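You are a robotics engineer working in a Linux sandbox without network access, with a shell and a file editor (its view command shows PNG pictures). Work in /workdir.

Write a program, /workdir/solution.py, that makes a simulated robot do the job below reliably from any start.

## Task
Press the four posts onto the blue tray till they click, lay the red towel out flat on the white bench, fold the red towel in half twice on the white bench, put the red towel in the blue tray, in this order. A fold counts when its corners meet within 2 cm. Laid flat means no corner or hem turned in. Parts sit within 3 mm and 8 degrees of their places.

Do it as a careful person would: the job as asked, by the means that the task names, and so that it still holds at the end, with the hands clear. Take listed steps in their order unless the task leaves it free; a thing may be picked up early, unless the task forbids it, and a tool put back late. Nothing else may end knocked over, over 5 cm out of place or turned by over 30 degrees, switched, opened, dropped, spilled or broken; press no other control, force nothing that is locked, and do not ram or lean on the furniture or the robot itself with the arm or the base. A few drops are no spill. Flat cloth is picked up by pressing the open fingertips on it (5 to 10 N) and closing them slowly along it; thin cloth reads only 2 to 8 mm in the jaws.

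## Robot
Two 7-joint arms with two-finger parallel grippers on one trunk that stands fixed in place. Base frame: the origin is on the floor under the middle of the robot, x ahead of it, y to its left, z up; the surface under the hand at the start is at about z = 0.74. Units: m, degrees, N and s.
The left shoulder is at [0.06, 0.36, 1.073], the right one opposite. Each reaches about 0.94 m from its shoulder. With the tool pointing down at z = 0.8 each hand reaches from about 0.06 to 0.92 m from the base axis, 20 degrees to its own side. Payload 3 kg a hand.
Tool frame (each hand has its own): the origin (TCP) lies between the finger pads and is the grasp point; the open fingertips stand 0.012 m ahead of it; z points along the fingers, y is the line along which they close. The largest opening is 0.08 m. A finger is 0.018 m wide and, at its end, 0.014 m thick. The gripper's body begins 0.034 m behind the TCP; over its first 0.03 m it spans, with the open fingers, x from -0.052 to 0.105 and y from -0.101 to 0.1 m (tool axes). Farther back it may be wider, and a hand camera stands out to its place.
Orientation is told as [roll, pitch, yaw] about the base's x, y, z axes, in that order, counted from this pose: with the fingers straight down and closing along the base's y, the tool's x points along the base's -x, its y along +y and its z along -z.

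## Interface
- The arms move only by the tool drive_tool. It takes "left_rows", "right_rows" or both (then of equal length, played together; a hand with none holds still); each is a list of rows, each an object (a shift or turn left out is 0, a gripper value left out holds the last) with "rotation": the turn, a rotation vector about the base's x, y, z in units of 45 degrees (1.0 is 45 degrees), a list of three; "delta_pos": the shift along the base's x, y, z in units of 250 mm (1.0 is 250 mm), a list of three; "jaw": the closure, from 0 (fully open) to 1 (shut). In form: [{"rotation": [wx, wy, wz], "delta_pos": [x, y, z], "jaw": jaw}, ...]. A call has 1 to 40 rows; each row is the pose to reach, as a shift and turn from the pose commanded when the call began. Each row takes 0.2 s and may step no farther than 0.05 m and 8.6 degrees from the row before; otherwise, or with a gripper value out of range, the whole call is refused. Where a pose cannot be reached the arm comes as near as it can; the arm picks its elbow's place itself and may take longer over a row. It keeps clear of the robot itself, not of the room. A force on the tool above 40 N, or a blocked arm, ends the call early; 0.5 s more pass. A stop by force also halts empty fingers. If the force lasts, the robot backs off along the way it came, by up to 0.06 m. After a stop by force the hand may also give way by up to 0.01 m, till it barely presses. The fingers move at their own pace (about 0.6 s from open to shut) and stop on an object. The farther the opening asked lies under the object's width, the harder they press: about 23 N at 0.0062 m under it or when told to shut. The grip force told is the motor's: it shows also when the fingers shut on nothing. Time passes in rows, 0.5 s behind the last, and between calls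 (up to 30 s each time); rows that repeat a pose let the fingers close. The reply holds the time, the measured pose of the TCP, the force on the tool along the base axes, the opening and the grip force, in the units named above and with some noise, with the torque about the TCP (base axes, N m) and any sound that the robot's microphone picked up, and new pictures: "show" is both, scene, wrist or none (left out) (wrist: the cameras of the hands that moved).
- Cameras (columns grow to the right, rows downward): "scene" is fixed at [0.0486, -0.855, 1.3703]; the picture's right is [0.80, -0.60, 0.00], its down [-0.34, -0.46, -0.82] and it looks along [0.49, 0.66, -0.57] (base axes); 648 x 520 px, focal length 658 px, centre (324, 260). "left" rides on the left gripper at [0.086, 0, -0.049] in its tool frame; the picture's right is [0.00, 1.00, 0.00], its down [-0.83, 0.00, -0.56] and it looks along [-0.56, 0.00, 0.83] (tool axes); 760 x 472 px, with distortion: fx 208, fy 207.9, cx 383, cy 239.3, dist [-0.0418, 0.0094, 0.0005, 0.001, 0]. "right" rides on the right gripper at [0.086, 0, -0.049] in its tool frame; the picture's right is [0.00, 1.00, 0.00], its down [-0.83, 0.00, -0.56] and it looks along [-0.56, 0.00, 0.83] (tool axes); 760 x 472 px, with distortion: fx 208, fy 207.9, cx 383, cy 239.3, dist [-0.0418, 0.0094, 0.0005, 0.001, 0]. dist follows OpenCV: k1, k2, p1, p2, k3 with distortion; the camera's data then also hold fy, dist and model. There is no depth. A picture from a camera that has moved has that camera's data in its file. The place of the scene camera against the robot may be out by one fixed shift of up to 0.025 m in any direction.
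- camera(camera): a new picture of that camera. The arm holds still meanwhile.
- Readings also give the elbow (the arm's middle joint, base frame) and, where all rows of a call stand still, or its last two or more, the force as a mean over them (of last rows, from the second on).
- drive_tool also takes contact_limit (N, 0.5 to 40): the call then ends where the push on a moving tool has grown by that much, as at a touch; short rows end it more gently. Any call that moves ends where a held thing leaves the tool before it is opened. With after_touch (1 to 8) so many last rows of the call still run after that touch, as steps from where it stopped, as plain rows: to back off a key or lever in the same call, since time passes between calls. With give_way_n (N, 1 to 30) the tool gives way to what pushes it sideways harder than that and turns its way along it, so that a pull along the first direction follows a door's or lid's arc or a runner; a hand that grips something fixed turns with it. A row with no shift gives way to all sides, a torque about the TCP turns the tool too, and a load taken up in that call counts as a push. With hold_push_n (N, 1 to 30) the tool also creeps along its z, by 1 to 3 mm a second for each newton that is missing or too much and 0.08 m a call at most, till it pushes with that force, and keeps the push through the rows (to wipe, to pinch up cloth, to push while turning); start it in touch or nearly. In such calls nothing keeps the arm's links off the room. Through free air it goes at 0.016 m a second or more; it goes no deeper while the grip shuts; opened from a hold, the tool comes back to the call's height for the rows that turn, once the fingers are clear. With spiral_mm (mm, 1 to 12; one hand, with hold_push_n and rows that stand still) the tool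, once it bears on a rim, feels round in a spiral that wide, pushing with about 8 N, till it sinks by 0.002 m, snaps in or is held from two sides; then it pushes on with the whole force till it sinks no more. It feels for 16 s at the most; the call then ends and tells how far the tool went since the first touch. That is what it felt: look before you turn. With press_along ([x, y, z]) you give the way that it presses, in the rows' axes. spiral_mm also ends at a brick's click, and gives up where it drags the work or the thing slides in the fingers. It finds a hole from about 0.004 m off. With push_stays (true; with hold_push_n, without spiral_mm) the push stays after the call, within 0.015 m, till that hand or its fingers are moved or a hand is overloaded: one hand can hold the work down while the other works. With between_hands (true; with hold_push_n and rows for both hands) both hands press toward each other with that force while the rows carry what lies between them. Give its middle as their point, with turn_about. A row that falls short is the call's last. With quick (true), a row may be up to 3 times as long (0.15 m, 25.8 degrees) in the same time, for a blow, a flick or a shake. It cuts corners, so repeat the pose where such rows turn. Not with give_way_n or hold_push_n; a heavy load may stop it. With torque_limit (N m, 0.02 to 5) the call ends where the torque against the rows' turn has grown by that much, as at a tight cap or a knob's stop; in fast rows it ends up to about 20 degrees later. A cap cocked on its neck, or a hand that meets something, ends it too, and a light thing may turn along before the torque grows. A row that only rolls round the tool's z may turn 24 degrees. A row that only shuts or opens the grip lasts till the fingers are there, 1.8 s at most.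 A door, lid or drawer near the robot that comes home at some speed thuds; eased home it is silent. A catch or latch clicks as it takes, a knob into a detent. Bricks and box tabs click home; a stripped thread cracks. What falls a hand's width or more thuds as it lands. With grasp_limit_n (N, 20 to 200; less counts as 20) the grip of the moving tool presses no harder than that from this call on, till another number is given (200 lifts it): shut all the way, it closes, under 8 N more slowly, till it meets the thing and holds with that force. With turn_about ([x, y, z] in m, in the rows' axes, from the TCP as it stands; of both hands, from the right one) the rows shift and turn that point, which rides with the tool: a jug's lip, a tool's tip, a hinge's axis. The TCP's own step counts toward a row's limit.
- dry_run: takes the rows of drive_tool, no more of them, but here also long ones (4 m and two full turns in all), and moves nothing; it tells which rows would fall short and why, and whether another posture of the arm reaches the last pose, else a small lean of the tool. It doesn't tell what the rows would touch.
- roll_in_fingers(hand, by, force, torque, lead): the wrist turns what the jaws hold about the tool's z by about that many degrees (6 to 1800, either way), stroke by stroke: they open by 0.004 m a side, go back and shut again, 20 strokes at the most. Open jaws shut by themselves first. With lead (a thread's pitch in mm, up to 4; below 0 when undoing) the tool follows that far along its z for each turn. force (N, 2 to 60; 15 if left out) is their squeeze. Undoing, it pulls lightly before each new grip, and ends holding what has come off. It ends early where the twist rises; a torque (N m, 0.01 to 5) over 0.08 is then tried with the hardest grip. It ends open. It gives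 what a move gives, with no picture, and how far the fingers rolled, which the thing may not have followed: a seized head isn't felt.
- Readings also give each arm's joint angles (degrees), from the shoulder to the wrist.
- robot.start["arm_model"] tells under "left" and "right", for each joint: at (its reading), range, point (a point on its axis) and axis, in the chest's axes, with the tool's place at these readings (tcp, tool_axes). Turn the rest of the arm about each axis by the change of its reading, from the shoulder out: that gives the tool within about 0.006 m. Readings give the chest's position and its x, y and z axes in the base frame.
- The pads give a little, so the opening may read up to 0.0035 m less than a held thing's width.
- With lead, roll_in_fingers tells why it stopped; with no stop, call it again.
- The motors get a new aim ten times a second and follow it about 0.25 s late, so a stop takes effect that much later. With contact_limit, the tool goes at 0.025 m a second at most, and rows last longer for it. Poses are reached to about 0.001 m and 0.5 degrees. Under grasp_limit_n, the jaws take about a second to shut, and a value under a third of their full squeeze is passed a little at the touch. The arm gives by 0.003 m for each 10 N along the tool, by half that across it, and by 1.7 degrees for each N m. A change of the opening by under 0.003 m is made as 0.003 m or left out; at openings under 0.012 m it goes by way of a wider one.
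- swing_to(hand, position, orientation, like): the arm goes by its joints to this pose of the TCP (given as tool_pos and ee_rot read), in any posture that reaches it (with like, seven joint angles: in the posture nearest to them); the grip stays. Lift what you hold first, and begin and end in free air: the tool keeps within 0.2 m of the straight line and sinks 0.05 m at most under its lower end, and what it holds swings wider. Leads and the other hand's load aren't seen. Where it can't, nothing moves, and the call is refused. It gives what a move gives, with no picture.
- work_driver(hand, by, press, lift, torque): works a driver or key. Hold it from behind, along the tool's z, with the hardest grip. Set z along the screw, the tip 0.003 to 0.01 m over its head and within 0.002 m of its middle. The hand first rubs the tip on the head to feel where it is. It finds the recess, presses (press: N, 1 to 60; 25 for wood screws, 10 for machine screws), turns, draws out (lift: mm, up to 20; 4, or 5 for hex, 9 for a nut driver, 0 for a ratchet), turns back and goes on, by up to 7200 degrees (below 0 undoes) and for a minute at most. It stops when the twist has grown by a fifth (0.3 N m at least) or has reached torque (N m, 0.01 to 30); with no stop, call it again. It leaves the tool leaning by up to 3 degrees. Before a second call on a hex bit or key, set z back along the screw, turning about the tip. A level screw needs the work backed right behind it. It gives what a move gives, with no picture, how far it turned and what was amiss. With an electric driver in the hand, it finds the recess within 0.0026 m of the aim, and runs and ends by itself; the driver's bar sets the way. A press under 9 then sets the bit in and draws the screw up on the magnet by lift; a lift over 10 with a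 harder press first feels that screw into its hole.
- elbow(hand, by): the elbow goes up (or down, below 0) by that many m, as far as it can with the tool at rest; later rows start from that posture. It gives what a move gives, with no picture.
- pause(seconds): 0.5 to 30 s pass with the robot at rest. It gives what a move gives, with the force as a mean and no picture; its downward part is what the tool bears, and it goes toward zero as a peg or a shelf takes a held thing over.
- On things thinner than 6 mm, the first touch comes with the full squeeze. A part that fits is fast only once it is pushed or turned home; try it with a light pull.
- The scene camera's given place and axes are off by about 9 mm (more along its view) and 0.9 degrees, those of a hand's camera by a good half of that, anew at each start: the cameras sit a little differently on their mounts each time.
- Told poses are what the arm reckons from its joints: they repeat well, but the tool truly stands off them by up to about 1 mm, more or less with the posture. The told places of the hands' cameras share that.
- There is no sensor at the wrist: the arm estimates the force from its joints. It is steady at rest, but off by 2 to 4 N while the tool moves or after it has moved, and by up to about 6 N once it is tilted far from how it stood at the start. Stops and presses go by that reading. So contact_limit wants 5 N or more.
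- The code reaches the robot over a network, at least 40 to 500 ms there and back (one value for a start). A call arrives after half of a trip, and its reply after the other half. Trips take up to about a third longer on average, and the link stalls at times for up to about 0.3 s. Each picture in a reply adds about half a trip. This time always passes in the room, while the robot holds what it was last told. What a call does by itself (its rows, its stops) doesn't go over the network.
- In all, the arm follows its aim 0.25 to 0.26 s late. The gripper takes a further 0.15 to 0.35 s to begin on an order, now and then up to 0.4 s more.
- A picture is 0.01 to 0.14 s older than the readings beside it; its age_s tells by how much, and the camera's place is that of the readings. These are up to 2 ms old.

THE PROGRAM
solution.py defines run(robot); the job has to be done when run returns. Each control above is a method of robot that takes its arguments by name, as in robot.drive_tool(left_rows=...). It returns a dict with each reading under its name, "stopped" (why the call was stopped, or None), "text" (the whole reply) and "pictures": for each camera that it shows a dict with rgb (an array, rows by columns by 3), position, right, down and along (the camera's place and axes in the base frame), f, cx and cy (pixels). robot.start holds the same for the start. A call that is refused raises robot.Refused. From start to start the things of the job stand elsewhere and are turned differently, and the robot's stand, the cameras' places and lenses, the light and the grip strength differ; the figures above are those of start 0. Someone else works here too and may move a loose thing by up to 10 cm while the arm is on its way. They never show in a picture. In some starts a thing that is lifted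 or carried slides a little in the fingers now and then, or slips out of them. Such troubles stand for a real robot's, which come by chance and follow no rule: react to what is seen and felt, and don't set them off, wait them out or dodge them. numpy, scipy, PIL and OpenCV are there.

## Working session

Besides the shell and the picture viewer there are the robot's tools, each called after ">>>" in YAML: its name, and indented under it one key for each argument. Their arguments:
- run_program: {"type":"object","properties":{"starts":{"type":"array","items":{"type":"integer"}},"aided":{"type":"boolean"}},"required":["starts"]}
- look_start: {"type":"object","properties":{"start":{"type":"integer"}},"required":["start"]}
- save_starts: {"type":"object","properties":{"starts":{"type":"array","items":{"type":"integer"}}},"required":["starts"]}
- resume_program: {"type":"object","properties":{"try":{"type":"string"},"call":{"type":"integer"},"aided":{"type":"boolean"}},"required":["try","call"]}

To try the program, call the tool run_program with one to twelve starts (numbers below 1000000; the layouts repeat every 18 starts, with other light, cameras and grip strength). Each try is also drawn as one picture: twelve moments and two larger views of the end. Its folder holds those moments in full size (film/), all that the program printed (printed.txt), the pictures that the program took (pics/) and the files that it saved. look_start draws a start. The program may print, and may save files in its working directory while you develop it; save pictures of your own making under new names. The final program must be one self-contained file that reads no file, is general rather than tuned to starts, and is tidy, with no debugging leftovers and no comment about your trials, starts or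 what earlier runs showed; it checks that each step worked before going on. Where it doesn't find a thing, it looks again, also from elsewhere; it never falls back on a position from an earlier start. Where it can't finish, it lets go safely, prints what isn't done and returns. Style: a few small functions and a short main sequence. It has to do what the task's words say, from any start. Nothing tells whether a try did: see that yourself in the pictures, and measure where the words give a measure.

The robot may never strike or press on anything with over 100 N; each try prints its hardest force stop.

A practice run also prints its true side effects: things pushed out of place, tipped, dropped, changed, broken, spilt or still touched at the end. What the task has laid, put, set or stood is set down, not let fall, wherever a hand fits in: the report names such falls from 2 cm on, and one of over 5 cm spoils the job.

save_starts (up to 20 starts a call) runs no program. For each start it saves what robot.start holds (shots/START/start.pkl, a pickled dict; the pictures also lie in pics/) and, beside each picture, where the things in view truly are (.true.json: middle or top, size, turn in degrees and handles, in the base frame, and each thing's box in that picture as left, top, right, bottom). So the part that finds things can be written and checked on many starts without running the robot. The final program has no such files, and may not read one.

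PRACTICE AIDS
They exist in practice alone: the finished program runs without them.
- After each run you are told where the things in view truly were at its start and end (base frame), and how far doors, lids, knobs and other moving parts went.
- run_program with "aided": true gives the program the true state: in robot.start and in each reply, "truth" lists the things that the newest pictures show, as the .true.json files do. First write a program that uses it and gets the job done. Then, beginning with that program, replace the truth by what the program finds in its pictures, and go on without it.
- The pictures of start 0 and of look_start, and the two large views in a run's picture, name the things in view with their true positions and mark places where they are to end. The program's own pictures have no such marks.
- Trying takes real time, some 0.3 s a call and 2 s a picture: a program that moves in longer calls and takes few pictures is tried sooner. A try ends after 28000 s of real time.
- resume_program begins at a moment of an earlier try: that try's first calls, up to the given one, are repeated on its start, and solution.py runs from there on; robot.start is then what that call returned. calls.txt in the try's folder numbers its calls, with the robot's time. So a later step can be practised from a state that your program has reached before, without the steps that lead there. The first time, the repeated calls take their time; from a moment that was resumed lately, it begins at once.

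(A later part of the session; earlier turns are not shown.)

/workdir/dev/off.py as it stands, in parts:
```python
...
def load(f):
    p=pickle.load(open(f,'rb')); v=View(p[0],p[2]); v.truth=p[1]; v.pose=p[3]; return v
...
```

View /workdir/runs/088_start124/film.png

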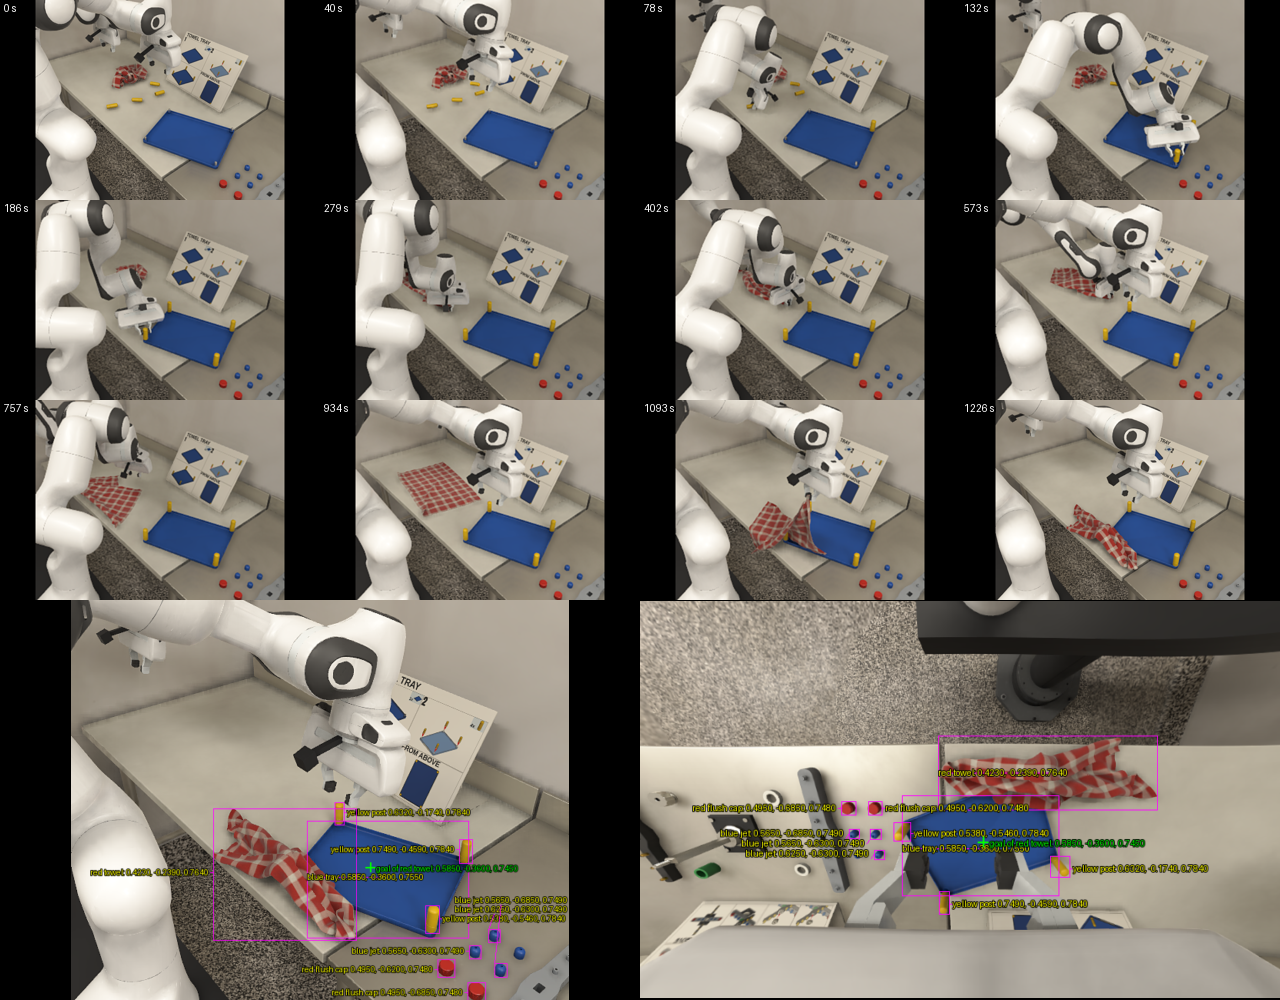

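View /workdir/runs/088_start109/film.png

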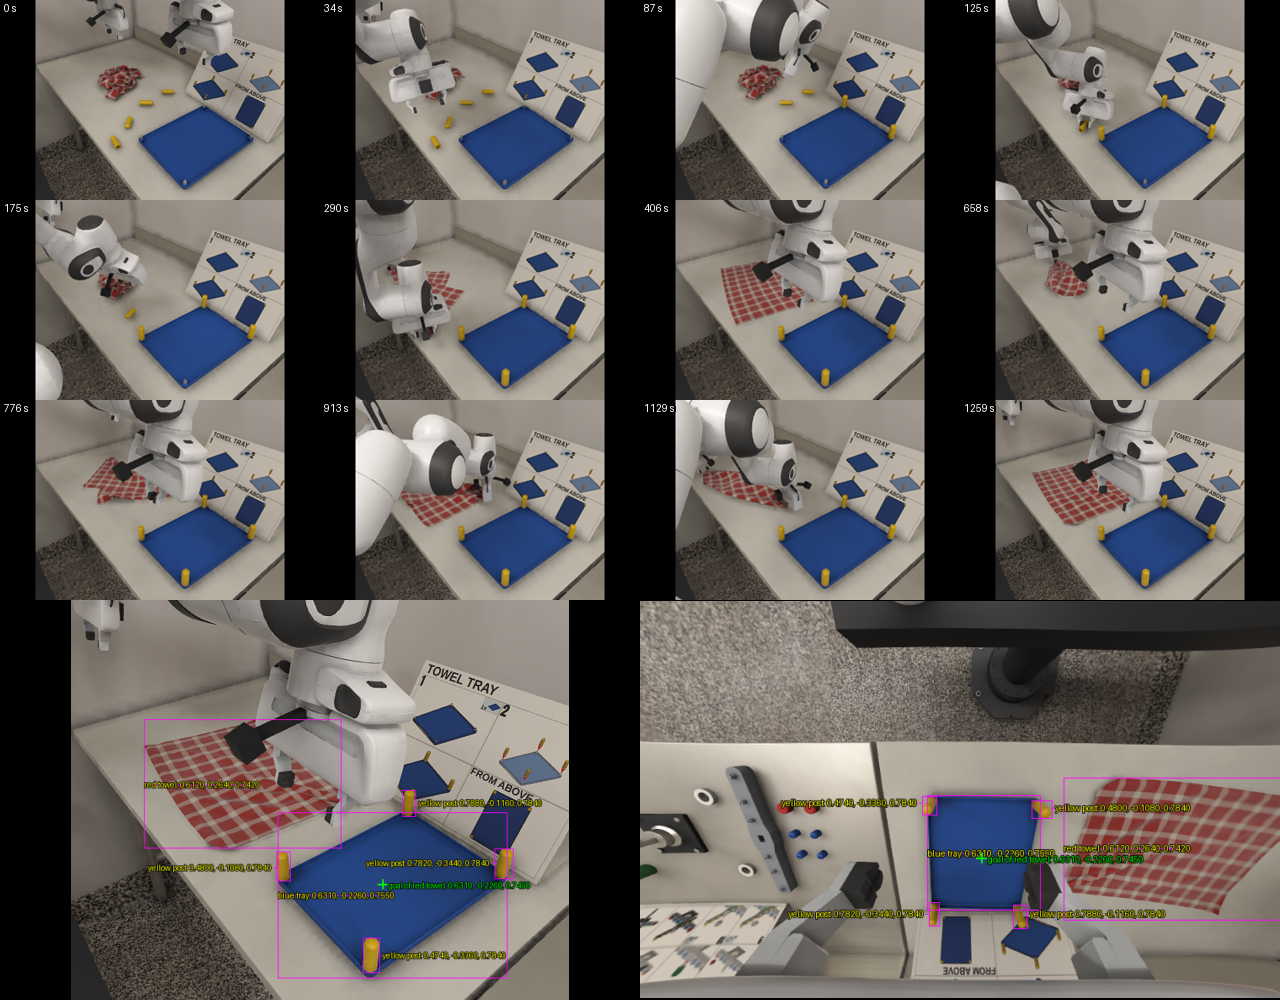

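View /workdir/runs/088_start120/film.png

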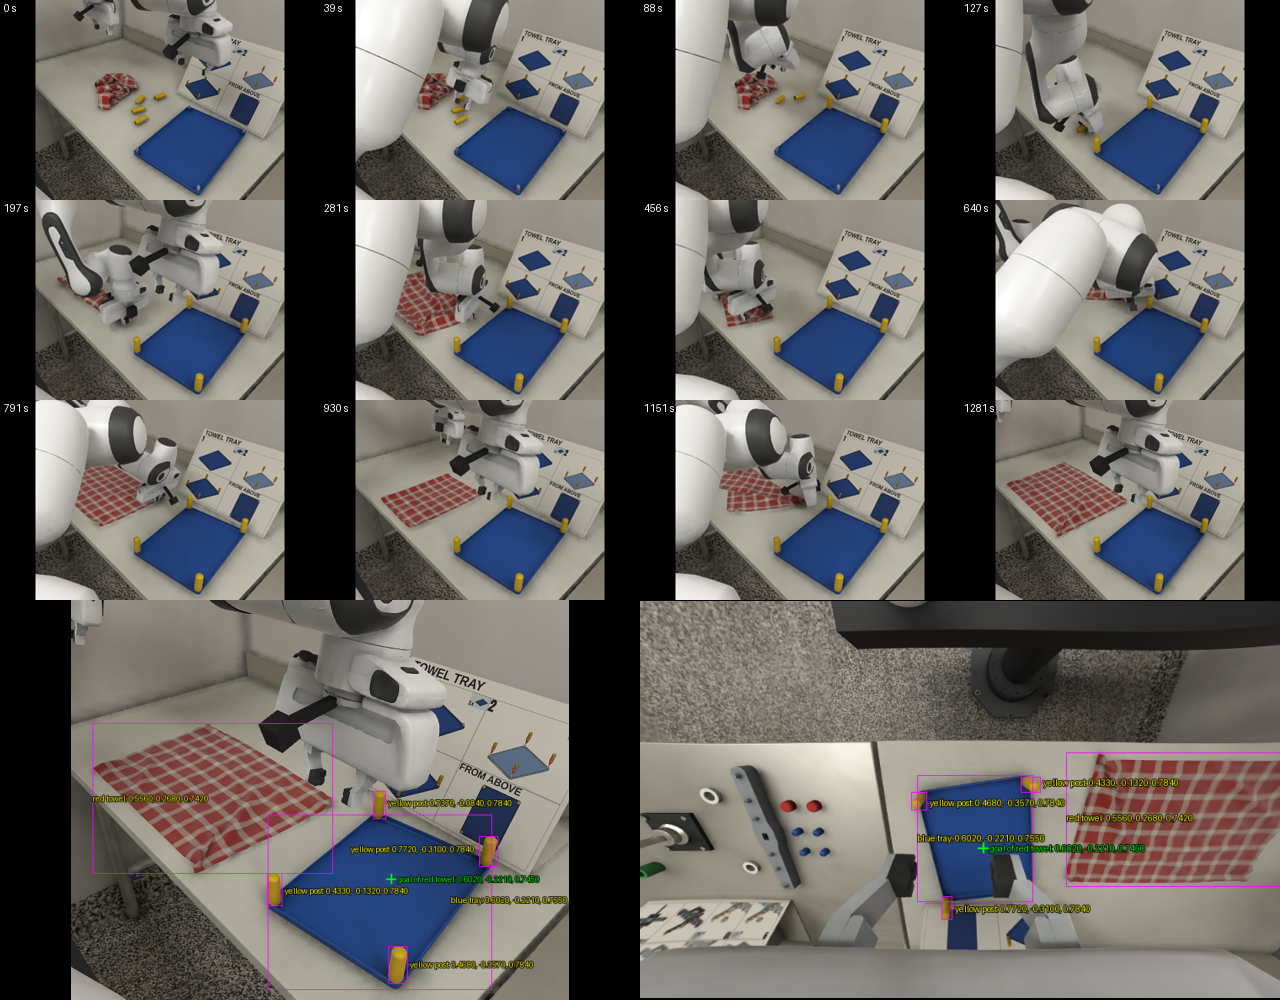

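View /workdir/runs/088_start108/film.png

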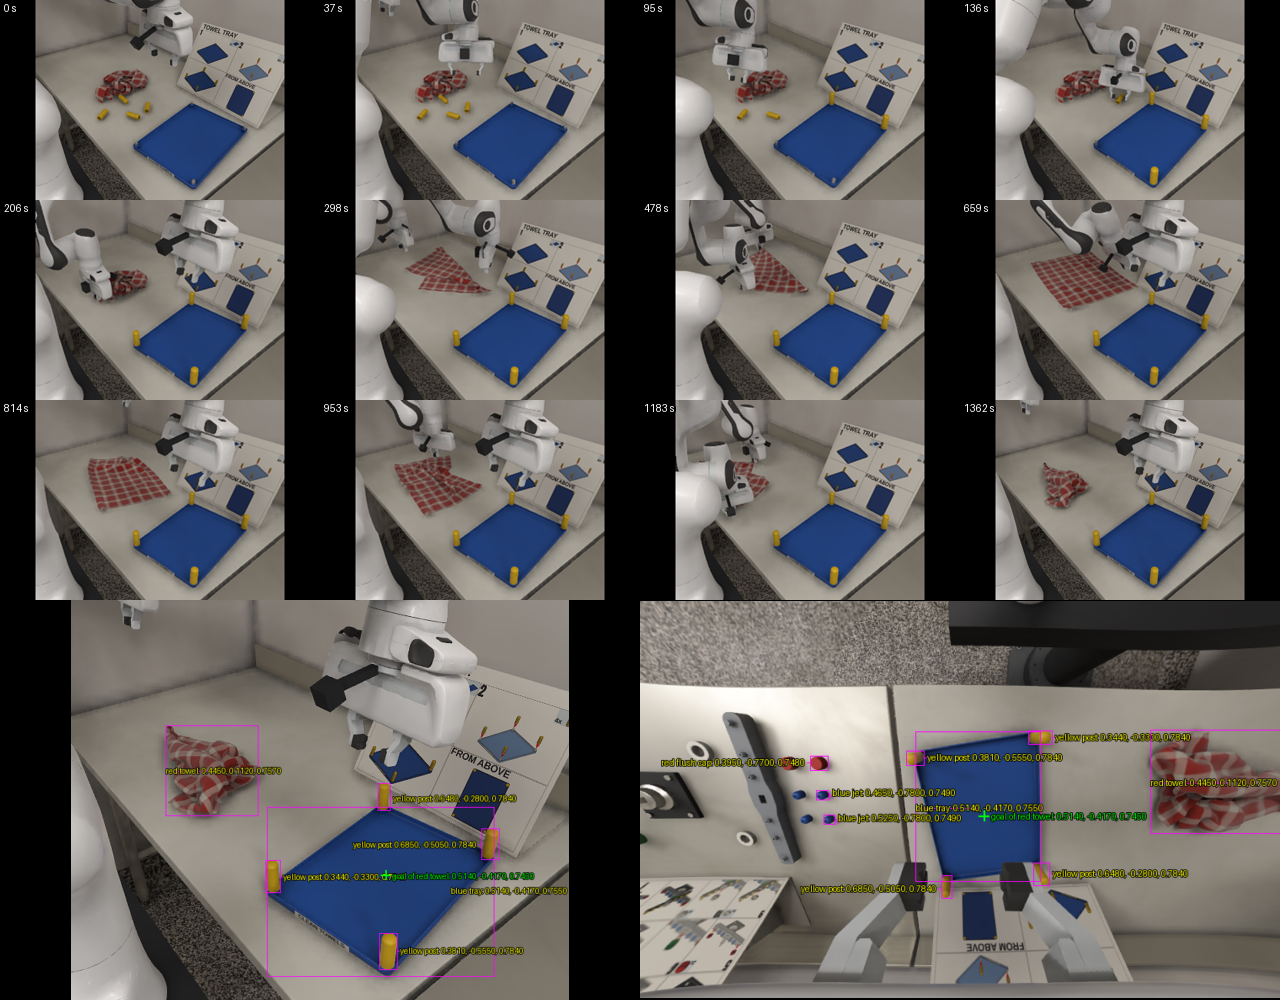

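```bash
cd /workdir && cat > dev/sheet88.py <<'E'
import sys,glob,json,os,re
import numpy as np, cv2
from multiprocessing import Pool
def one(s):
    d=f'runs/088_start{s}'
    times={}
    for l in open(d+'/calls.txt'):
        m=re.match(r'\s*(\d+)\D+([\d.]+)',l)
        if m: times[int(m[1])]=float(m[2])
    tiles=[]
    for f in sorted(glob.glob(d+'/pics/*.json')):
        if 'scene' in f or 'true' in f: continue
        n=int(os.path.basename(f).split('_')[0])
        j=json.load(open(f))
        j=j.get('camera',j) if isinstance(j.get('camera'),dict) else j
        pos=np.array(j['position'])
        if pos[2]<1.02 or n<110: continue
        im=cv2.imread(f[:-5]+'.png')
        im=cv2.resize(im[:400,130:630],(250,200),interpolation=cv2.INTER_AREA)
        cv2.putText(im,f'{n} {os.path.basename(f)[4]} {times.get(n,0):.0f}',(2,14),0,.5,(0,255,0),2)
        tiles.append(im)
    while len(tiles)%8: tiles.append(np.zeros((200,250,3),np.uint8))
    cv2.imwrite(f'dev/s88_{s}.jpg',np.vstack([np.hstack(tiles[i:i+8]) for i in range(0,len(tiles),8)]))
    return s,len(tiles)
print(Pool(4).map(one,[108,109,110,111,112,114,119,120,122,124,125]))
E
head -5 runs/088_start109/calls.txt | cut -c1-250; cat runs/088_start109/pics/003_right.json | head -c 600; python3 dev/sheet88.py
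```

```text
1 1.9 s swing_to
2 3.4 s swing_to
3 3.5 s camera
4 4.6 s swing_to
5 6.5 s swing_to
{"position": [0.3484, -0.2301, 1.1488], "right": [0.0009, 1.0, 0.0035], "down": [0.943, -0.0019, 0.3329], "along": [0.3329, 0.0029, -0.943], "f": 208.0, "cx": 383.0, "cy": 239.3, "fy": 207.9, "dist": [-0.0418, 0.0094, 0.0005, 0.001, 0], "model": "radial", "age_s": 0.107}[(108, 40), (109, 32), (110, 48), (111, 48), (112, 32), (114, 40), (119, 32), (120, 32), (122, 24), (124, 40), (125, 32)]
```

```bash
cd /workdir && cat src/50_cloth.py
```

```text
# ---------------------------------------------------------------- handling cloth

PINCH_Z, HOVER = BENCH + 0.016, 0.11
# A pinch has the TCP at these places (outward, leftward) from a corner's tip as the jaws are open and shut. Its styles
# are the hand's turn from the outward direction, its added tilt and their cost.
# Fingers that start on the cloth take its top layer only; one that starts beside it scoops up all layers.
Pinch = namedtuple('Pinch', 'open shut opening styles')
ANY_PINCH = Pinch((-.02, 0), (-.02, 0), .04, [(flip + skew, 0, abs(skew) / 25) for flip in (0, 180) for skew in (0, -30, 30, -60, 60)])
# An end is held a flap's length from its hem and a little inside its sides; the flap is rolled up in the jaws.
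FLAP, INSET = 0.05, 0.014


def scoops(pair):
    """The places (corner, pinch) for the two corners of an end: one finger holds the cloth, the other sweeps the hem in."""
    outward, opening, places = bearing(pair[1].tip - pair[0].tip) - 90, FLAP + .013, []
    for corner, side in zip(pair, (1, -1)):
        ends = [spin(45 * side) @ [part * opening - FLAP, side * (INSET + 1.4 * max(corner.blunt - .008, 0))] for part in (.5, 0)]
        styles = [(135 * side + flip, tilt, abs(tilt) / 40 + flip / 400) for flip in (0, 180) for tilt in (0, -12, 12, -24)]
        places.append((corner._replace(outward=outward - 45 * side), Pinch(*ends, opening, styles)))
    return places


def leaning(arm, spot, height, yaw):
    """A pose whose fingers lean outward where the arm is stretched, and inward where it is cramped."""
    reach = spot - arm.shoulder
    far, most = np.hypot(np.linalg.norm(reach), height - .1), 22 + 80 * height
    lean = 250 * (far - np.clip(far, .36, .68)) * unit(reach) @ heading(yaw)
    return np.array([*spot, PINCH_Z + height, yaw, -np.clip(lean, -most, most)])


def above(pose):
    """A pose to hover over a grip, drawn back along the fingers."""
    return raised(pose, HOVER) + [*(HOVER * np.tan(np.radians(pose[4])) * heading(pose[3])), 0, 0, 0]


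# A station (x, y, height, facing) places the middle between the hands and turns the held edge to face a way.
# Steps (back, height) count from where that edge is to end.

def trailing(depth):
    """Steps that let a hanging towel down, its free end first, and draw it out."""
    return [(depth + .075, depth + .03), (depth + .035, depth - .015), (.01, .03), (0, .025), (0, .003)]


def course(start, end, steps):
    """The stations from a grip on the bench up, round and through the steps; the seventh is the first step."""
    lay = np.array([(*(end[:2] - back * heading(end[3])), height, end[3]) for back, height in steps])
    lifted = start + [.7, .7, 1, 0] * (lay[0] - start)
    return np.array([start + [0, 0, .04, 0], *np.linspace(lifted, lay[0], 6), *lay[1:]])


def carried(arm, grip, start, stations):
    """The poses of a hand that has a grip at one station and keeps it through others."""
    added = [0, 0, 0, 0, grip[4] - leaning(arm, grip[:2], 0, grip[3])[4]]
    return [leaning(arm, [x, y] + spin(facing - start[3]) @ (grip[:2] - start[:2]), height, grip[3] + facing - start[3]) + added
            for x, y, height, facing in stations]


def pressing(arms, force):
    """The options for a push on the bench, counted from what the arms read as they come down through the air."""
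    return {'hold_push_n': float(force + np.clip(np.mean([arm.read('ft_force')[2] for arm in arms]), -2, 5))}


def touch(cell, poses, roll=np.zeros(2)):
    """Press the shut fingertips on the cloth, rolling the hands by a small, level rotation vector."""
    cell.drive({arm: [raised(pose, .035)] * 3 + [raised(pose, .007)] for arm, pose in poses.items()}, speed=.12, opening=0)
    for arm in poses:
        cell.call('drive_tool', **{f'{arm.name}_rows': [{'rotation': [*(roll / 45).tolist(), 0.0]}] * 7}, **pressing([arm], 4))


def stroke(cell, poses, way):
    """Smooth cloth in a direction: one fingertip of each hand pins it, the other is raised a little and wipes."""
    touch(cell, poses, 2 * heading(way - 90))
    rows = [{'jaw': float(1 - part), 'delta_pos': [*(part * MAX_OPENING / 2 * heading(way) / .25).tolist(), 0.0]}
            for part in [*np.linspace(.15, 1, 8), 1]]
    cell.call('drive_tool', **{f'{arm.name}_rows': rows for arm in poses})


def lift_off(cell, arms):
    cell.drive({arm: [raised(arm.pose, .035), above(arm.pose)] for arm in arms}, speed=.12)


def slide(cell, start, goal, turn=0, opening=0):
    """Press the fingertips on the towel, and shift and turn them. Tells what part of that one hand could do."""
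    height = floor_at(cell, start) - BENCH + .004
    for part in (1, .5, .25):
        choices = []
        for arm in (cell.left, cell.right):
            lines = [[leaning(arm, start + along * (goal - start), height, yaw + along * turn) for along in np.linspace(0, part, 4)]
                     for yaw in range(0, 360, 30)]
            ways = [[above(line[0]), *line, above(line[-1])] for line in lines]
            choices += [(cost, arm, ways) for cost, _, _ in arm.plan(ways, swing=False, alone=True, count=1)]
        for _, arm, ways in sorted(choices, key=lambda choice: choice[0]):
            arm.other.park()
            way = arm.swing(ways)
            if way is not None:
                arm.move([raised(way[1], .03), raised(way[1], .004)], speed=.12, opening=opening)
                push = {**pressing([arm], 5), 'press_along': [0, 0, -1]}
                arm.set_jaws([opening] * 8, **push)
                arm.move(raised(way[2:-1], arm.pose[2] - way[1, 2]), speed=.06, **push)
                arm.move([raised(arm.pose, .03), above(arm.pose)], speed=.12)
                log('SLID', arm.name, part, start, goal, turn)  # DEV
                return part
    return 0


def plan_together(choices):
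    """From each arm's (ways, extra costs), the cheapest plans on which the arms keep apart; or None.
    An arm that is given no ways counts as parked."""
    plans = {}
    for arm, (ways, extra) in choices.items():
        found = arm.plan(ways, extra, swing=False, opening=.04, alone=True, count=200)
        plans[arm] = list({(way.tobytes(), *np.round(posture[:5] / 30)): (cost, posture, way)
                           for cost, posture, way in found[::-1]}.values())
        if not found:
            return None
    if len(plans) == 1:
        plans[arm.other] = arm.other.plan([[arm.other.home] * len(ways[0])], swing=False, alone=True, count=1)
    paths = densify(np.array([[way[0], *way] for found in plans.values() for _, _, way in found]), .05, 15)
    bodies = []
    for (arm, found), own in zip(plans.items(), np.split(paths, [len(plans[next(iter(plans))])])):
        joints = [np.array([posture for _, posture, _ in found])]
        for poses in own.swapaxes(0, 1):
            joints.append(arm.inverse(poses, joints[-1])[0])
        centres, radii = arm.spheres(np.hstack(joints).reshape(-1, 7), .04)
        bodies.append(zip(found, centres.reshape(len(found), len(joints), -1, 3)))
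    near = []  # DEV
    for (one, ours), (other, theirs) in sorted(itertools.product(*bodies), key=lambda both: both[0][0][0] + both[1][0][0]):
        if gap_between(ours, theirs, radii).min() > 0:
            return dict(zip(choices, (one, other)))
        g = gap_between(ours, theirs, radii); near.append((round(g.min(), 3), int(g.argmin()), len(g), round(one[0], 1), round(other[0], 1), one[2][1, 3:].round().tolist(), other[2][1, 3:].round().tolist()))  # DEV
    log('TOO NEAR', near[0], max(near))  # DEV
    return None


class Hold:
    """One hand or two at the towel's rim, each with its pinch, and the course along which they are to carry it."""
    skews = (0, 20, -20, 10)  # the hand's turn at each try

    def __init__(self, cell, places, facing):
        self.cell = cell
        self.corners, self.pinches = ({arm: place[part] for arm, place in places.items()} for part in (0, 1))
        self.spots = {arm: corner.tip + spin(corner.outward) @ pinch.shut for arm, (corner, pinch) in places.items()}
        self.start = np.array([*np.mean(list(self.spots.values()), 0), 0, facing])
        self.together = all(pinch.opening > FLAP for pinch in self.pinches.values())  # one scoop would draw in the other's corner
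        self.stations = self.plans = self.grips = self.middle = None

    def plan(self, stations):
        """Find postures in which the hands can go through the stations. Tells whether there are any."""
        self.stations, choices = stations, {}
        for arm, pinch in self.pinches.items():
            ways = []
            for turn, tilt, _ in pinch.styles:
                grip = leaning(arm, self.spots[arm], 0, self.corners[arm].outward + turn) + [0, 0, 0, 0, tilt]
                opened = np.array([*(self.corners[arm].tip + spin(self.corners[arm].outward) @ pinch.open), *grip[2:]])
                poses = carried(arm, grip, self.start, self.stations)
                ways.append([above(grip), opened, grip, *poses, above(poses[-1])])
            choices[arm] = ways, [cost for _, _, cost in pinch.styles]
        self.plans = plan_together(choices)
        log('HOLD', [a.name for a in self.spots], self.start, stations[-1], self.plans and np.array([p[0] for p in self.plans.values()]))  # DEV
        return self.plans is not None

    @property
    def cost(self):
        return sum(plan[0] for plan in self.plans.values())

    def hover(self):
        """Swing the hands over their places. Tells whether they got there."""
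        for arm, plan in sorted(self.plans.items(), key=lambda item: -item[0].side):
            if arm.other not in self.plans:
                arm.other.park()
            if not arm.reach(plan):
                return False
        return True

    def aim(self, arm, skew=0):
        """The pose at a hand's place as a close look shows it; None if the towel has been moved."""
        corner, pinch, planned = self.corners[arm], self.pinches[arm], self.plans[arm][2][1]
        seen = Outline(self.cell, arm.look(), corner.tip)
        sharp = seen.corner_near(corner.tip, corner.outward, .03) if corner.blunt < .012 else None
        log('AIM', arm.name, skew, sharp and sharp.tip - corner.tip, seen.off_rim(corner.tip))  # DEV
        if not sharp and seen.off_rim(corner.tip) > .025 + corner.blunt:
            return None
        self.corners[arm] = corner = corner._replace(tip=(sharp or corner).tip)
        spot = corner.tip + spin(corner.outward + skew) @ pinch.open
        return np.array([*spot, planned[2], planned[3] + skew, planned[4]])

    def work_jaws(self, arms, parts, **options):
        """Take the jaws through parts of their openings, each hand moving as its pinch asks."""
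        rows = {}
        for arm in arms:
            pinch, turn = self.pinches[arm], arm.pose[3] - self.plans[arm][2][1, 3]
            way = spin(self.corners[arm].outward + turn) @ np.subtract(pinch.open, pinch.shut)
            rows[f'{arm.name}_rows'] = [{'jaw': float(max(1 - part * pinch.opening / MAX_OPENING, 0)),
                                         'delta_pos': [*((part - parts[0]) * way / .25).tolist(), 0.0]} for part in parts]
        return self.cell.call('drive_tool', **rows, **options)

    def shut(self, arms):
        """Press the fingertips down and close them slowly, going on more lightly where a snag stops them."""
        lighter = {arm: [pressing([arm], 4), pressing([arm], 3)] for arm in arms}
        snagged = self.work_jaws(arms, [1] * 5 + [*np.linspace(1, .3, 7), 0, 0], **pressing(arms, 7))['stopped']
        for arm in arms if snagged else ():
            for push in lighter[arm]:
                parts = [*np.linspace(arm.read('grip_width') / self.pinches[arm].opening, .3, 6), 0, 0]
                if self.holds(arm) or not self.work_jaws([arm], parts, **push)['stopped']:
                    break

    def holds(self, arm):
        return .0007 < arm.read('grip_width') < .02 and arm.read('grip_force') > .8

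    def take(self):
        """Press the open fingertips down and close them along the bench; a hand that misses tries again."""
        waiting = list(self.plans)
        for skew in self.skews if self.hover() else ():
            grips = {arm: self.aim(arm, skew) for arm in waiting}
            if any(grip is None for grip in grips.values()):
                break
            self.work_jaws(grips, [1])
            self.cell.drive({arm: [raised(grip, .03), raised(grip, .006)] for arm, grip in grips.items()}, speed=.1)
            for arms in [list(grips)] if self.together else [[arm] for arm in grips]:
                self.shut(arms)
            self.cell.drive({arm: [raised(arm.pose, .012)] for arm in grips}, speed=.06)
            log('PINCH', [a.name for a in grips], np.array([a.read('grip_width') for a in grips]))  # DEV
            waiting = [arm for arm in self.plans if not self.holds(arm)]
            if not waiting:
                self.settle_grips()
                return True
            self.let_go(waiting, press=False)
        self.let_go([arm for arm in self.plans if arm not in waiting], press=False)
        return False

    def settle_grips(self, slack=.002):
        """Centre the grips on the first station, as far apart as the hands now stand."""
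        span = np.linalg.norm(np.ptp([arm.pose[:2] for arm in self.plans], axis=0))
        self.grips = {arm: np.array([*(self.start[:2] + unit(self.spots[arm] - self.start[:2]) * (span - slack) / 2), *way[1, 2:]])
                      for arm, (_, _, way) in self.plans.items()}

    def follow(self, stations, speed, quick=False):
        """Carry the towel through stations, and go on to the end if it slips. Tells whether it is still held."""
        ways = {arm: carried(arm, grip, self.start, stations) for arm, grip in self.grips.items()}
        if self.cell.drive(ways, speed=speed, **({'quick': True} if quick else {'ease': 5}))['stopped']:
            self.cell.drive({arm: poses[-1:] for arm, poses in ways.items()})
        return all(map(self.holds, ways))

    def hang(self):
        return self.follow(self.stations[:7], .22)

    def lay(self):
        towel_truth(self.cell, 'hung')  # DEV
        return self.follow(self.stations[6:], .16)

    def stretch(self):
        """Draw the hanging towel taut: with the left hand, unless that would have to reach too far."""
        apart = {arm: arm.other.pose[:2] + .58 * unit((arm.pose - arm.other.pose)[:2]) for arm in (self.cell.left, self.cell.right)}
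        arm = min(apart, key=lambda arm: max(np.linalg.norm(apart[arm] - arm.shoulder), .8))
        arm.move([[*apart[arm], *arm.pose[2:]]], speed=.025, contact_limit=7)
        self.settle_grips(.008)
        log('SPAN', arm.name, np.linalg.norm((arm.pose - arm.other.pose)[:2]))  # DEV

    def let_go(self, arms, press=True):
        """Open the jaws, if need be pressing lightly to smooth the pleat, and lift the hands off."""
        if arms:
            self.work_jaws(arms, *([[0] * 4 + [*np.linspace(.3, 1.1, 6)]] if press else [[.6]]), **({'hold_push_n': 4} if press else {}))
            lift_off(self.cell, arms)

    def tip_over(self, rise):
        """Open the jaws a little, and lay what they held over forward with the rear fingers."""
        ahead = np.r_[.025 * heading(self.stations[-1, 3]), 0, 0, 0]
        self.cell.drive({arm: [arm.pose] * 4 + [raised(arm.pose + ahead, rise), raised(arm.pose + ahead, .045)]
                         for arm in self.grips}, speed=.1, opening=.02)

    def unroll(self, taut):
        """Let go of a scooped end and stroke its flap out from behind; if asked, draw the hem taut between two fingertips."""
        cell, way = self.cell, self.stations[-1, 3]
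        ahead, roots = np.r_[heading(way), 0, 0, 0], {arm: raised(arm.pose, PINCH_Z - arm.pose[2]) for arm in self.grips}
        outward = {arm: np.r_[unit((roots[arm] - roots[arm.other])[:2]), 0, 0, 0] for arm in roots}
        self.tip_over(.014)
        scene(cell, 'released')  # DEV
        stroke(cell, {arm: root - .038 * ahead for arm, root in roots.items()}, way)
        if taut:
            cell.drive({arm: [raised(arm.pose, .035)] for arm in roots}, speed=.12)
            touch(cell, {arm: root + .018 * ahead - .014 * outward[arm] for arm, root in roots.items()})
            cell.drive({arm: [arm.pose + .016 * outward[arm]] * 2 for arm in roots}, speed=.025)
        lift_off(cell, roots)
```

```bash
cd /workdir && cat src/70_fold.py src/90_main.py
```

```text
# ---------------------------------------------------------------- sliding and folding

def axis_near(towel, lie):
    """The direction of the towel's long axis that is nearest to one believed."""
    return lie + wrap(2 * (box_round(towel.rim)[3] - lie)) / 2


def shift_towel(cell, towel, lie, goal, turn):
    """Slide the towel, whose long axis points along lie, toward a place, turning it. Returns its outline and lie then.
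    A single layer would wrinkle ahead of the fingers, so it is pulled by its leading edge and not turned."""
    middle, length, _, _ = box_round(towel.rim)
    lead = np.zeros(2)
    if length > .45:
        turn, lead = 0, unit(goal - middle) / np.abs(unit(goal - middle) @ spin(lie) / (TOWEL[::-1] / 2 - .03)).max()
    part = slide(cell, middle + lead, goal + lead, 1.05 * turn, MAX_OPENING)
    if not part:
        raise Unfinished('the towel lies out of reach')
    towel = look_at_towel(cell, middle + part * (goal - middle), .2 + .4 * length)
    return towel, axis_near(towel, lie + part * turn)


def is_open(corner, creases):
    """Whether a corner of the folded towel lies away from its creases, given by the ways that they face."""
    return all(heading(corner.outward) @ heading(way) < 0 for way in creases if way is not None)


class CreaseHold(Hold):
    """A hold on both ends of the crease that is to be made. Hung from these, the open towel folds by its own weight."""
    skews, closed = (0,), None
    pinch = Pinch((-.016, 0), (-.016, 0), .04, [(turn, tilt, abs(tilt) / 40) for turn in (0, 180) for tilt in (0, -12, 12, -24)])
    steps = [(.365, .275), (.265, .235), (.165, .17), (.085, .1), (.035, .05), (.01, .02), (0, .006)]  # a row each

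    def __init__(self, cell, places, facing, towel, corners):
        super().__init__(cell, places, facing)
        self.towel, self.tips = towel, np.array([corner.tip for corner in corners])

    @property
    def crease(self):
        return self.stations[-1, 3]

    def aim(self, arm, skew=0):
        """The pose at which a hand meets the midline, found by the stripes; None if the towel has been moved.
        The half that lands underneath falls a little short, and is given that much more."""
        side, planned, facing = self.corners[arm], self.plans[arm][2][1], self.start[3]
        seen, inward = Outline(self.cell, arm.look(), side.tip), -heading(side.outward)
        ends = sorted(self.tips, key=lambda tip: tip @ inward)[:2]
        log('AIM ends', arm.name, np.array([seen.off_rim(spot) for spot in (side.tip, *ends)]))  # DEV
        if max(map(seen.off_rim, (side.tip, *ends))) > .028:
            return None
        stripe = np.copysign(STRIPE / 2, self.towel.stripe_near(self.start[:2], facing, .3))
        astray = seen.stripe_near(side.tip + .025 * inward + stripe * heading(facing), facing, .05)
        log('ASTRAY', arm.name, astray)  # DEV
        beside = seen.rim[np.linalg.norm(seen.rim - side.tip, axis=1) < .04]
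        spot = side.tip + (np.median((beside - side.tip) @ inward) - self.pinch.open[0]) * inward
        return np.array([*(spot + (astray - .002) * heading(facing)), *planned[2:]])

    def fold(self):
        """Hang the towel up, let it come to rest and draw it out briskly. Tells whether it stayed in the hands."""
        self.hang()
        self.cell.call('pause', seconds=1)
        towel_truth(self.cell, 'hung')  # DEV
        held = self.follow(self.stations[7:], .74, quick=True)
        self.tip_over(.003)
        lift_off(self.cell, self.grips)
        return held


def hold_by_crease(cell, towel, corners):
    """The best hold on the middles of the open towel's long sides; or None."""
    options, places = [], [(middle, CreaseHold.pinch) for middle in side_middles(corners)]
    for (across, shared), side in itertools.product(both_hands(cell, places), (90, -90)):
        hold = CreaseHold(cell, shared, across + side, towel, corners)
        for final in np.arange(-15, 200, 15):
            if abs(final - across) < 100:
                cost, end = handiest_end(hold, final + side, HALF, hold.steps)
                cost += 5 * heading(final)[1] ** 2 + heading(final + side)[1] + ((final - 90) / 90) ** 2
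                options.append((cost, end, hold.steps, hold))
    return best_hold(options, 30)


class EndHold(Hold):
    """A hold on an end's two corners, to lift it till half of the towel hangs and carry it over to the other end.
    The hands pull the towel back by so much as they lift it. Closed is the way that an earlier crease faces:
    the corner on that side is then taken first."""

    def __init__(self, cell, pair, size, pull, closed):
        facing, half = bearing(pair[1].tip - pair[0].tip) + 90, size[1] / 2 - FLAP
        places = list(zip((cell.right, cell.left), sorted(scoops(pair), key=lambda place: place[0].tip @ heading(50))))
        if closed is not None:
            places.sort(key=lambda place: -place[1][0].tip @ heading(closed))
        super().__init__(cell, dict(places), facing)
        steps = [(0, half + .03), (half + .03) * heading(60), (half, .07), (1.43 * half, .004 if size is TOWEL else .008)]
        self.stations = np.array([self.start + [0, 0, .03, 0],
                                  *(self.start + [*((ahead - pull) * heading(facing)), height, 0] for ahead, height in steps)])
        self.middle = self.stations[-1, :2] + (FLAP - size[1] / 4) * heading(facing)
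        self.bend = self.start[:2] + np.array([(.05 - pull, part * size[0]) for part in (-.5, 0, .5)]) @ spin(facing).T
        self.closed, self.crease, self.together = closed, facing + 180, closed is None

    def aim(self, arm, skew=0):
        """The scoop at a closed side draws the open corner in a little; its hand waits for it there."""
        pose = super().aim(arm, skew)
        if pose is not None and not skew and self.closed is not None and is_open(self.corners[arm], [self.closed]):
            pose[:2] += .009 * heading(self.closed)
        return pose

    def meet_corners(self):
        """The poses in which the hands are to come down, by the corners that their cameras show below.
        A closed side stands up from the bench, and so tells wrongly how far aside it lies."""
        station, ahead, aside = self.stations[-1], {}, []
        turn = spin(station[3])
        for arm, grip in self.grips.items():
            spot, slant = carried(arm, grip, self.start, [station])[0][:2], wrap(self.corners[arm].outward - station[3])
            expected = spot + turn @ (spin(slant) @ self.pinches[arm].shut * [1, -1] - [.009, 0])
            below = Outline(self.cell, arm.look(), spot).corner_near(expected, station[3] + slant / 3, .09)
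            log('BELOW', arm.name, below and below.tip, below and (below.tip - expected) @ turn, below and below.blunt)  # DEV
            if below:
                ahead[arm], shift = (below.tip - expected) @ turn
                if is_open(self.corners[arm], [self.closed]):
                    aside.append(shift)
        shifts = {arm: turn @ [ahead.get(arm, sum(ahead.values())), np.mean(aside or [0]) * .8] for arm in self.grips}
        return {arm: carried(arm, grip, self.start, [station + [*shifts[arm], 0, 0]])[0] for arm, grip in self.grips.items()}

    def fold(self):
        """Bring the held end down on the other one. Tells whether it stayed in the hands."""
        ahead = np.r_[heading(self.start[3]), 0, 0, 0]
        self.follow(self.stations[:2], .14)
        held = self.follow(self.stations[2:-1], .14)
        ends = self.meet_corners()
        towel_truth(self.cell, 'near')  # DEV
        self.cell.drive({arm: [raised(end - .02 * ahead, .025), end] for arm, end in ends.items()}, speed=.1, ease=3)
        scene(self.cell, 'landed')  # DEV
        self.unroll(taut=self.closed is None)
        return held


def room_for(cell, spots):
    """How far spots stay on the free part of the bench."""
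    return np.min([cell.beside_tray(spots) - .015, cell.before_leaflet(spots, BENCH) - .005, spots[..., 0] - cell.front], axis=(0, -1))


def hold_by_end(cell, pairs, size, closed, pulls=(0, .05, .1, .15, .2)):
    """The best hold on one of some ends; or None. Pulling the towel back may bring its other end into better reach."""
    holds = [(EndHold(cell, pair, size, pull, closed), pull) for pair in pairs for pull in pulls]
    fitting = [(hold.cost + 5 * pull, hold) for hold, pull in holds if room_for(cell, hold.bend) > 0 and hold.plan(hold.stations)]
    return min(fitting, key=lambda option: option[0], default=(0, None))[1]


def places_for_fold(cell, towel, size, ends, lies, grips):
    """Free places (middle, turn, corners) for the towel, the nearest and handiest first.
    The hands are to hold its long sides at the grips, which are parts of its length ahead of its middle."""
    places = []
    for x, y, lie in itertools.product(np.arange(.14, .33, .02), np.arange(.3, .65, .03), lies):
        middle = np.array([cell.front + x, cell.tray[1] + y])
        if room_for(cell, middle + (SQUARE * size[::-1]) @ spin(lie).T) > .012:
            hands = np.array([sorted(middle + (ahead * size[1] * heading(lie) + np.outer([-.5, .5], size[0] * heading(lie + 90))),
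                                     key=lambda spot: spot @ heading(50)) for ahead in grips])
            turn = min((wrap(lie - end) for end in ends), key=abs)
            cost = strain(cell.right, hands[:, 0]).sum() + strain(cell.left, hands[:, 1]).sum() + abs(turn) / 60
            corners = [Corner(tip, 0, 0, 1) for tip in middle + (ROUND * size[::-1] / 2) @ spin(lie).T]
            places.append((cost + 4 * np.linalg.norm(middle - towel.middle), middle, turn, corners))
    return [place[1:] for place in sorted(places, key=lambda place: place[0])]


def place_for_crease(cell, towel, lie):
    """A place (middle, turn) from which the open towel can be taken by its crease; or None."""
    places = places_for_fold(cell, towel, TOWEL, [lie], [lie], [0])
    nearest = sorted(places, key=lambda place: place[0] @ [1, 1])[:1]
    return next(((middle, turn) for middle, turn, corners in places[:1] + nearest if hold_by_crease(cell, towel, corners)), None)


def place_for_end(cell, towel, size, ends):
    """A place (middle, turn) in which the towel can be folded well from one of its ends; or None."""
    lies = ends if size is TOWEL else [*range(-100, 20, 10), *range(80, 200, 10)]
    for middle, turn, corners in places_for_fold(cell, towel, size, ends, lies, [.4, -.25])[:40]:
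        hold = hold_by_end(cell, [corners[:2]], size, None, (0, .1))
        if hold and hold.cost < 2.2:
            return middle, turn
    return None


def stripe_by_hem(towel, size, way, closed):
    """How the top layer's stripes lie to the towel's end that faces a way, near its open corner."""
    corner = max(towel.as_rectangle(size, .04), key=lambda corner: corner.tip @ (heading(way) - heading(closed)))
    inward = corner.outward + 180 + np.copysign(45, wrap(way - corner.outward))
    return towel.stripe_near(corner.tip - .092 * heading(corner.outward), inward, .1)


def flaw_of_fold(hold, size, before, after):
    """The worst flaw of a fold, as a multiple of what a neat one may show: a layer that stands out, is turned in or ends short."""
    corners = after.as_rectangle(HALF if size is TOWEL else QUARTER, .03)
    if corners is None:
        return np.inf
    blunt, depths = (.008, (.04, .08)) if size is TOWEL else (.011, (.08,))
    flaws = [beyond([corner.tip for corner in corners], after.rim) / .013, max(corner.blunt for corner in corners) / .016]
    for corner in corners:
        if is_open(corner, [hold.crease, hold.closed]):
            flaws += [corner.blunt / blunt, *((.3 - after.squareness(*corner[:2], depth)) / .15 for depth in depths)]
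    if size is HALF:
        short = stripe_by_hem(after, QUARTER, hold.crease + 180, hold.closed) - stripe_by_hem(before, HALF, hold.crease, hold.closed)
        flaws.append(abs((short + .015) % PLAID - .015) / .01)
    log('NEAT', np.array(flaws).round(2))  # DEV
    return max(flaws)


def fold_towel(cell, towel, size, lie, ends=(0, 180)):
    """Fold the towel in half: an open one by its crease if the hands reach that, else by the end that its long axis points
    to (0) or by the other (180). Returns its outline and the way that the crease faces; or None, with a poor fold pulled open."""
    for attempt in range(6):
        lie, corners = axis_near(towel, lie), towel.as_rectangle(size, .04)
        if corners is None:
            return None
        hold = hold_by_crease(cell, towel, corners) if size is TOWEL else None
        place = place_for_crease(cell, towel, lie) if size is TOWEL and not hold and not attempt else None
        if not hold and not place:
            pairs = [max(corners[:2], corners[2:], key=lambda pair: pair[0].tip @ heading(lie + end)) for end in ends]
            hold = hold_by_end(cell, pairs, size, None if size is TOWEL else lie - 90)
            if not hold or attempt < 2 and hold.cost > 2.5:
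                place = place_for_end(cell, towel, size, [lie + end for end in ends])
        if place:
            log('PLACE', place)  # DEV
            towel, lie = shift_towel(cell, towel, lie, *place)
            continue
        if hold is None:
            if size is TOWEL:
                lay_again(cell, towel, corners, [])
            return None
        if hold.take():
            towel_truth(cell, 'taken'); log('FOLD BY', type(hold).__name__)  # DEV
            held = hold.fold()
            for a in hold.grips: a.look()  # DEV
            towel_truth(cell, 'folded')  # DEV
            folded = look_at_towel(cell, hold.middle, .33)
            flaw = flaw_of_fold(hold, size, towel, folded)
            if held and flaw < cell.leeway:
                if flaw > 1.3:
                    print('The corners of a fold may not quite meet, and there is little time to make it again.')
                return folded, hold.crease
            folded.corners = [corner for corner in folded.corners if is_open(corner, [hold.crease, hold.closed])]
            lay_out(cell, folded, [])
            return None
        towel = look_at_towel(cell, towel.middle)
    return None


# ---------------------------------------------------------------- the job

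def spread_and_fold(cell, spot):
    """Lay the towel flat and fold it twice, starting afresh if a fold goes wrong. Returns its outline, lie and side."""
    while cell.time_used < 1:
        towel = spread_towel(cell, spot)
        log('STAGE flat', cell.readings['time_s'])  # DEV
        spot, folded = towel.middle, fold_towel(cell, towel, TOWEL, 90)
        log('STAGE fold1', bool(folded), cell.readings['time_s'])  # DEV
        if folded:
            towel, first_crease = folded
            costs = {side: way_in(cell, side)[0] for side in (1, -1)}
            ends = [90 + 90 * side for side in costs if costs[side] < min(costs.values()) + 1]
            folded = fold_towel(cell, towel, HALF, first_crease + 90, ends)
            log('STAGE fold2', bool(folded), cell.readings['time_s'])  # DEV
        if folded:
            towel, second_crease = folded
            side = 1 if abs(wrap(second_crease - first_crease + 90)) < 90 else -1
            return towel, axis_near(towel, second_crease + 90 * side), side
    raise Unfinished('the towel could not be folded')


def do_job(cell):
    survey(cell)
    fit_posts(cell)
    log('STAGE posts done', cell.readings['time_s'])  # DEV
    spot = cell.heap.data.mean(0) if cell.heap else np.array([cell.front + .27, cell.tray[1] + .45])
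    cell.heap, cell.loose = None, []
    cell.left.park()
    cell.end = find_end(cell, cell.left.look())
    put_in_tray(cell, *spread_and_fold(cell, spot))
    log('STAGE done', cell.readings['time_s'])  # DEV


def clear_hand(arm):
    """Set down whatever the hand still holds, and take it away from the work."""
    if arm.read('grip_force') > 5 and arm.read('grip_width') > .0007:
        arm.move([[*arm.pose[:2], PINCH_Z, *arm.pose[3:]]], contact_limit=8)
        arm.set_jaws([POST_OPENING] * 2)
        lift_off(arm.cell, [arm])
    arm.park()


def run(robot):
    cell = Cell(robot)
    for step, subject in ((do_job, cell), (clear_hand, cell.left), (clear_hand, cell.right)):
        try:
            step(subject)
        except (Unfinished, robot.Refused) as trouble:
            print('Not done:', trouble)
        except Exception: log(traceback.format_exc()); print('FAILED')  # DEV
```

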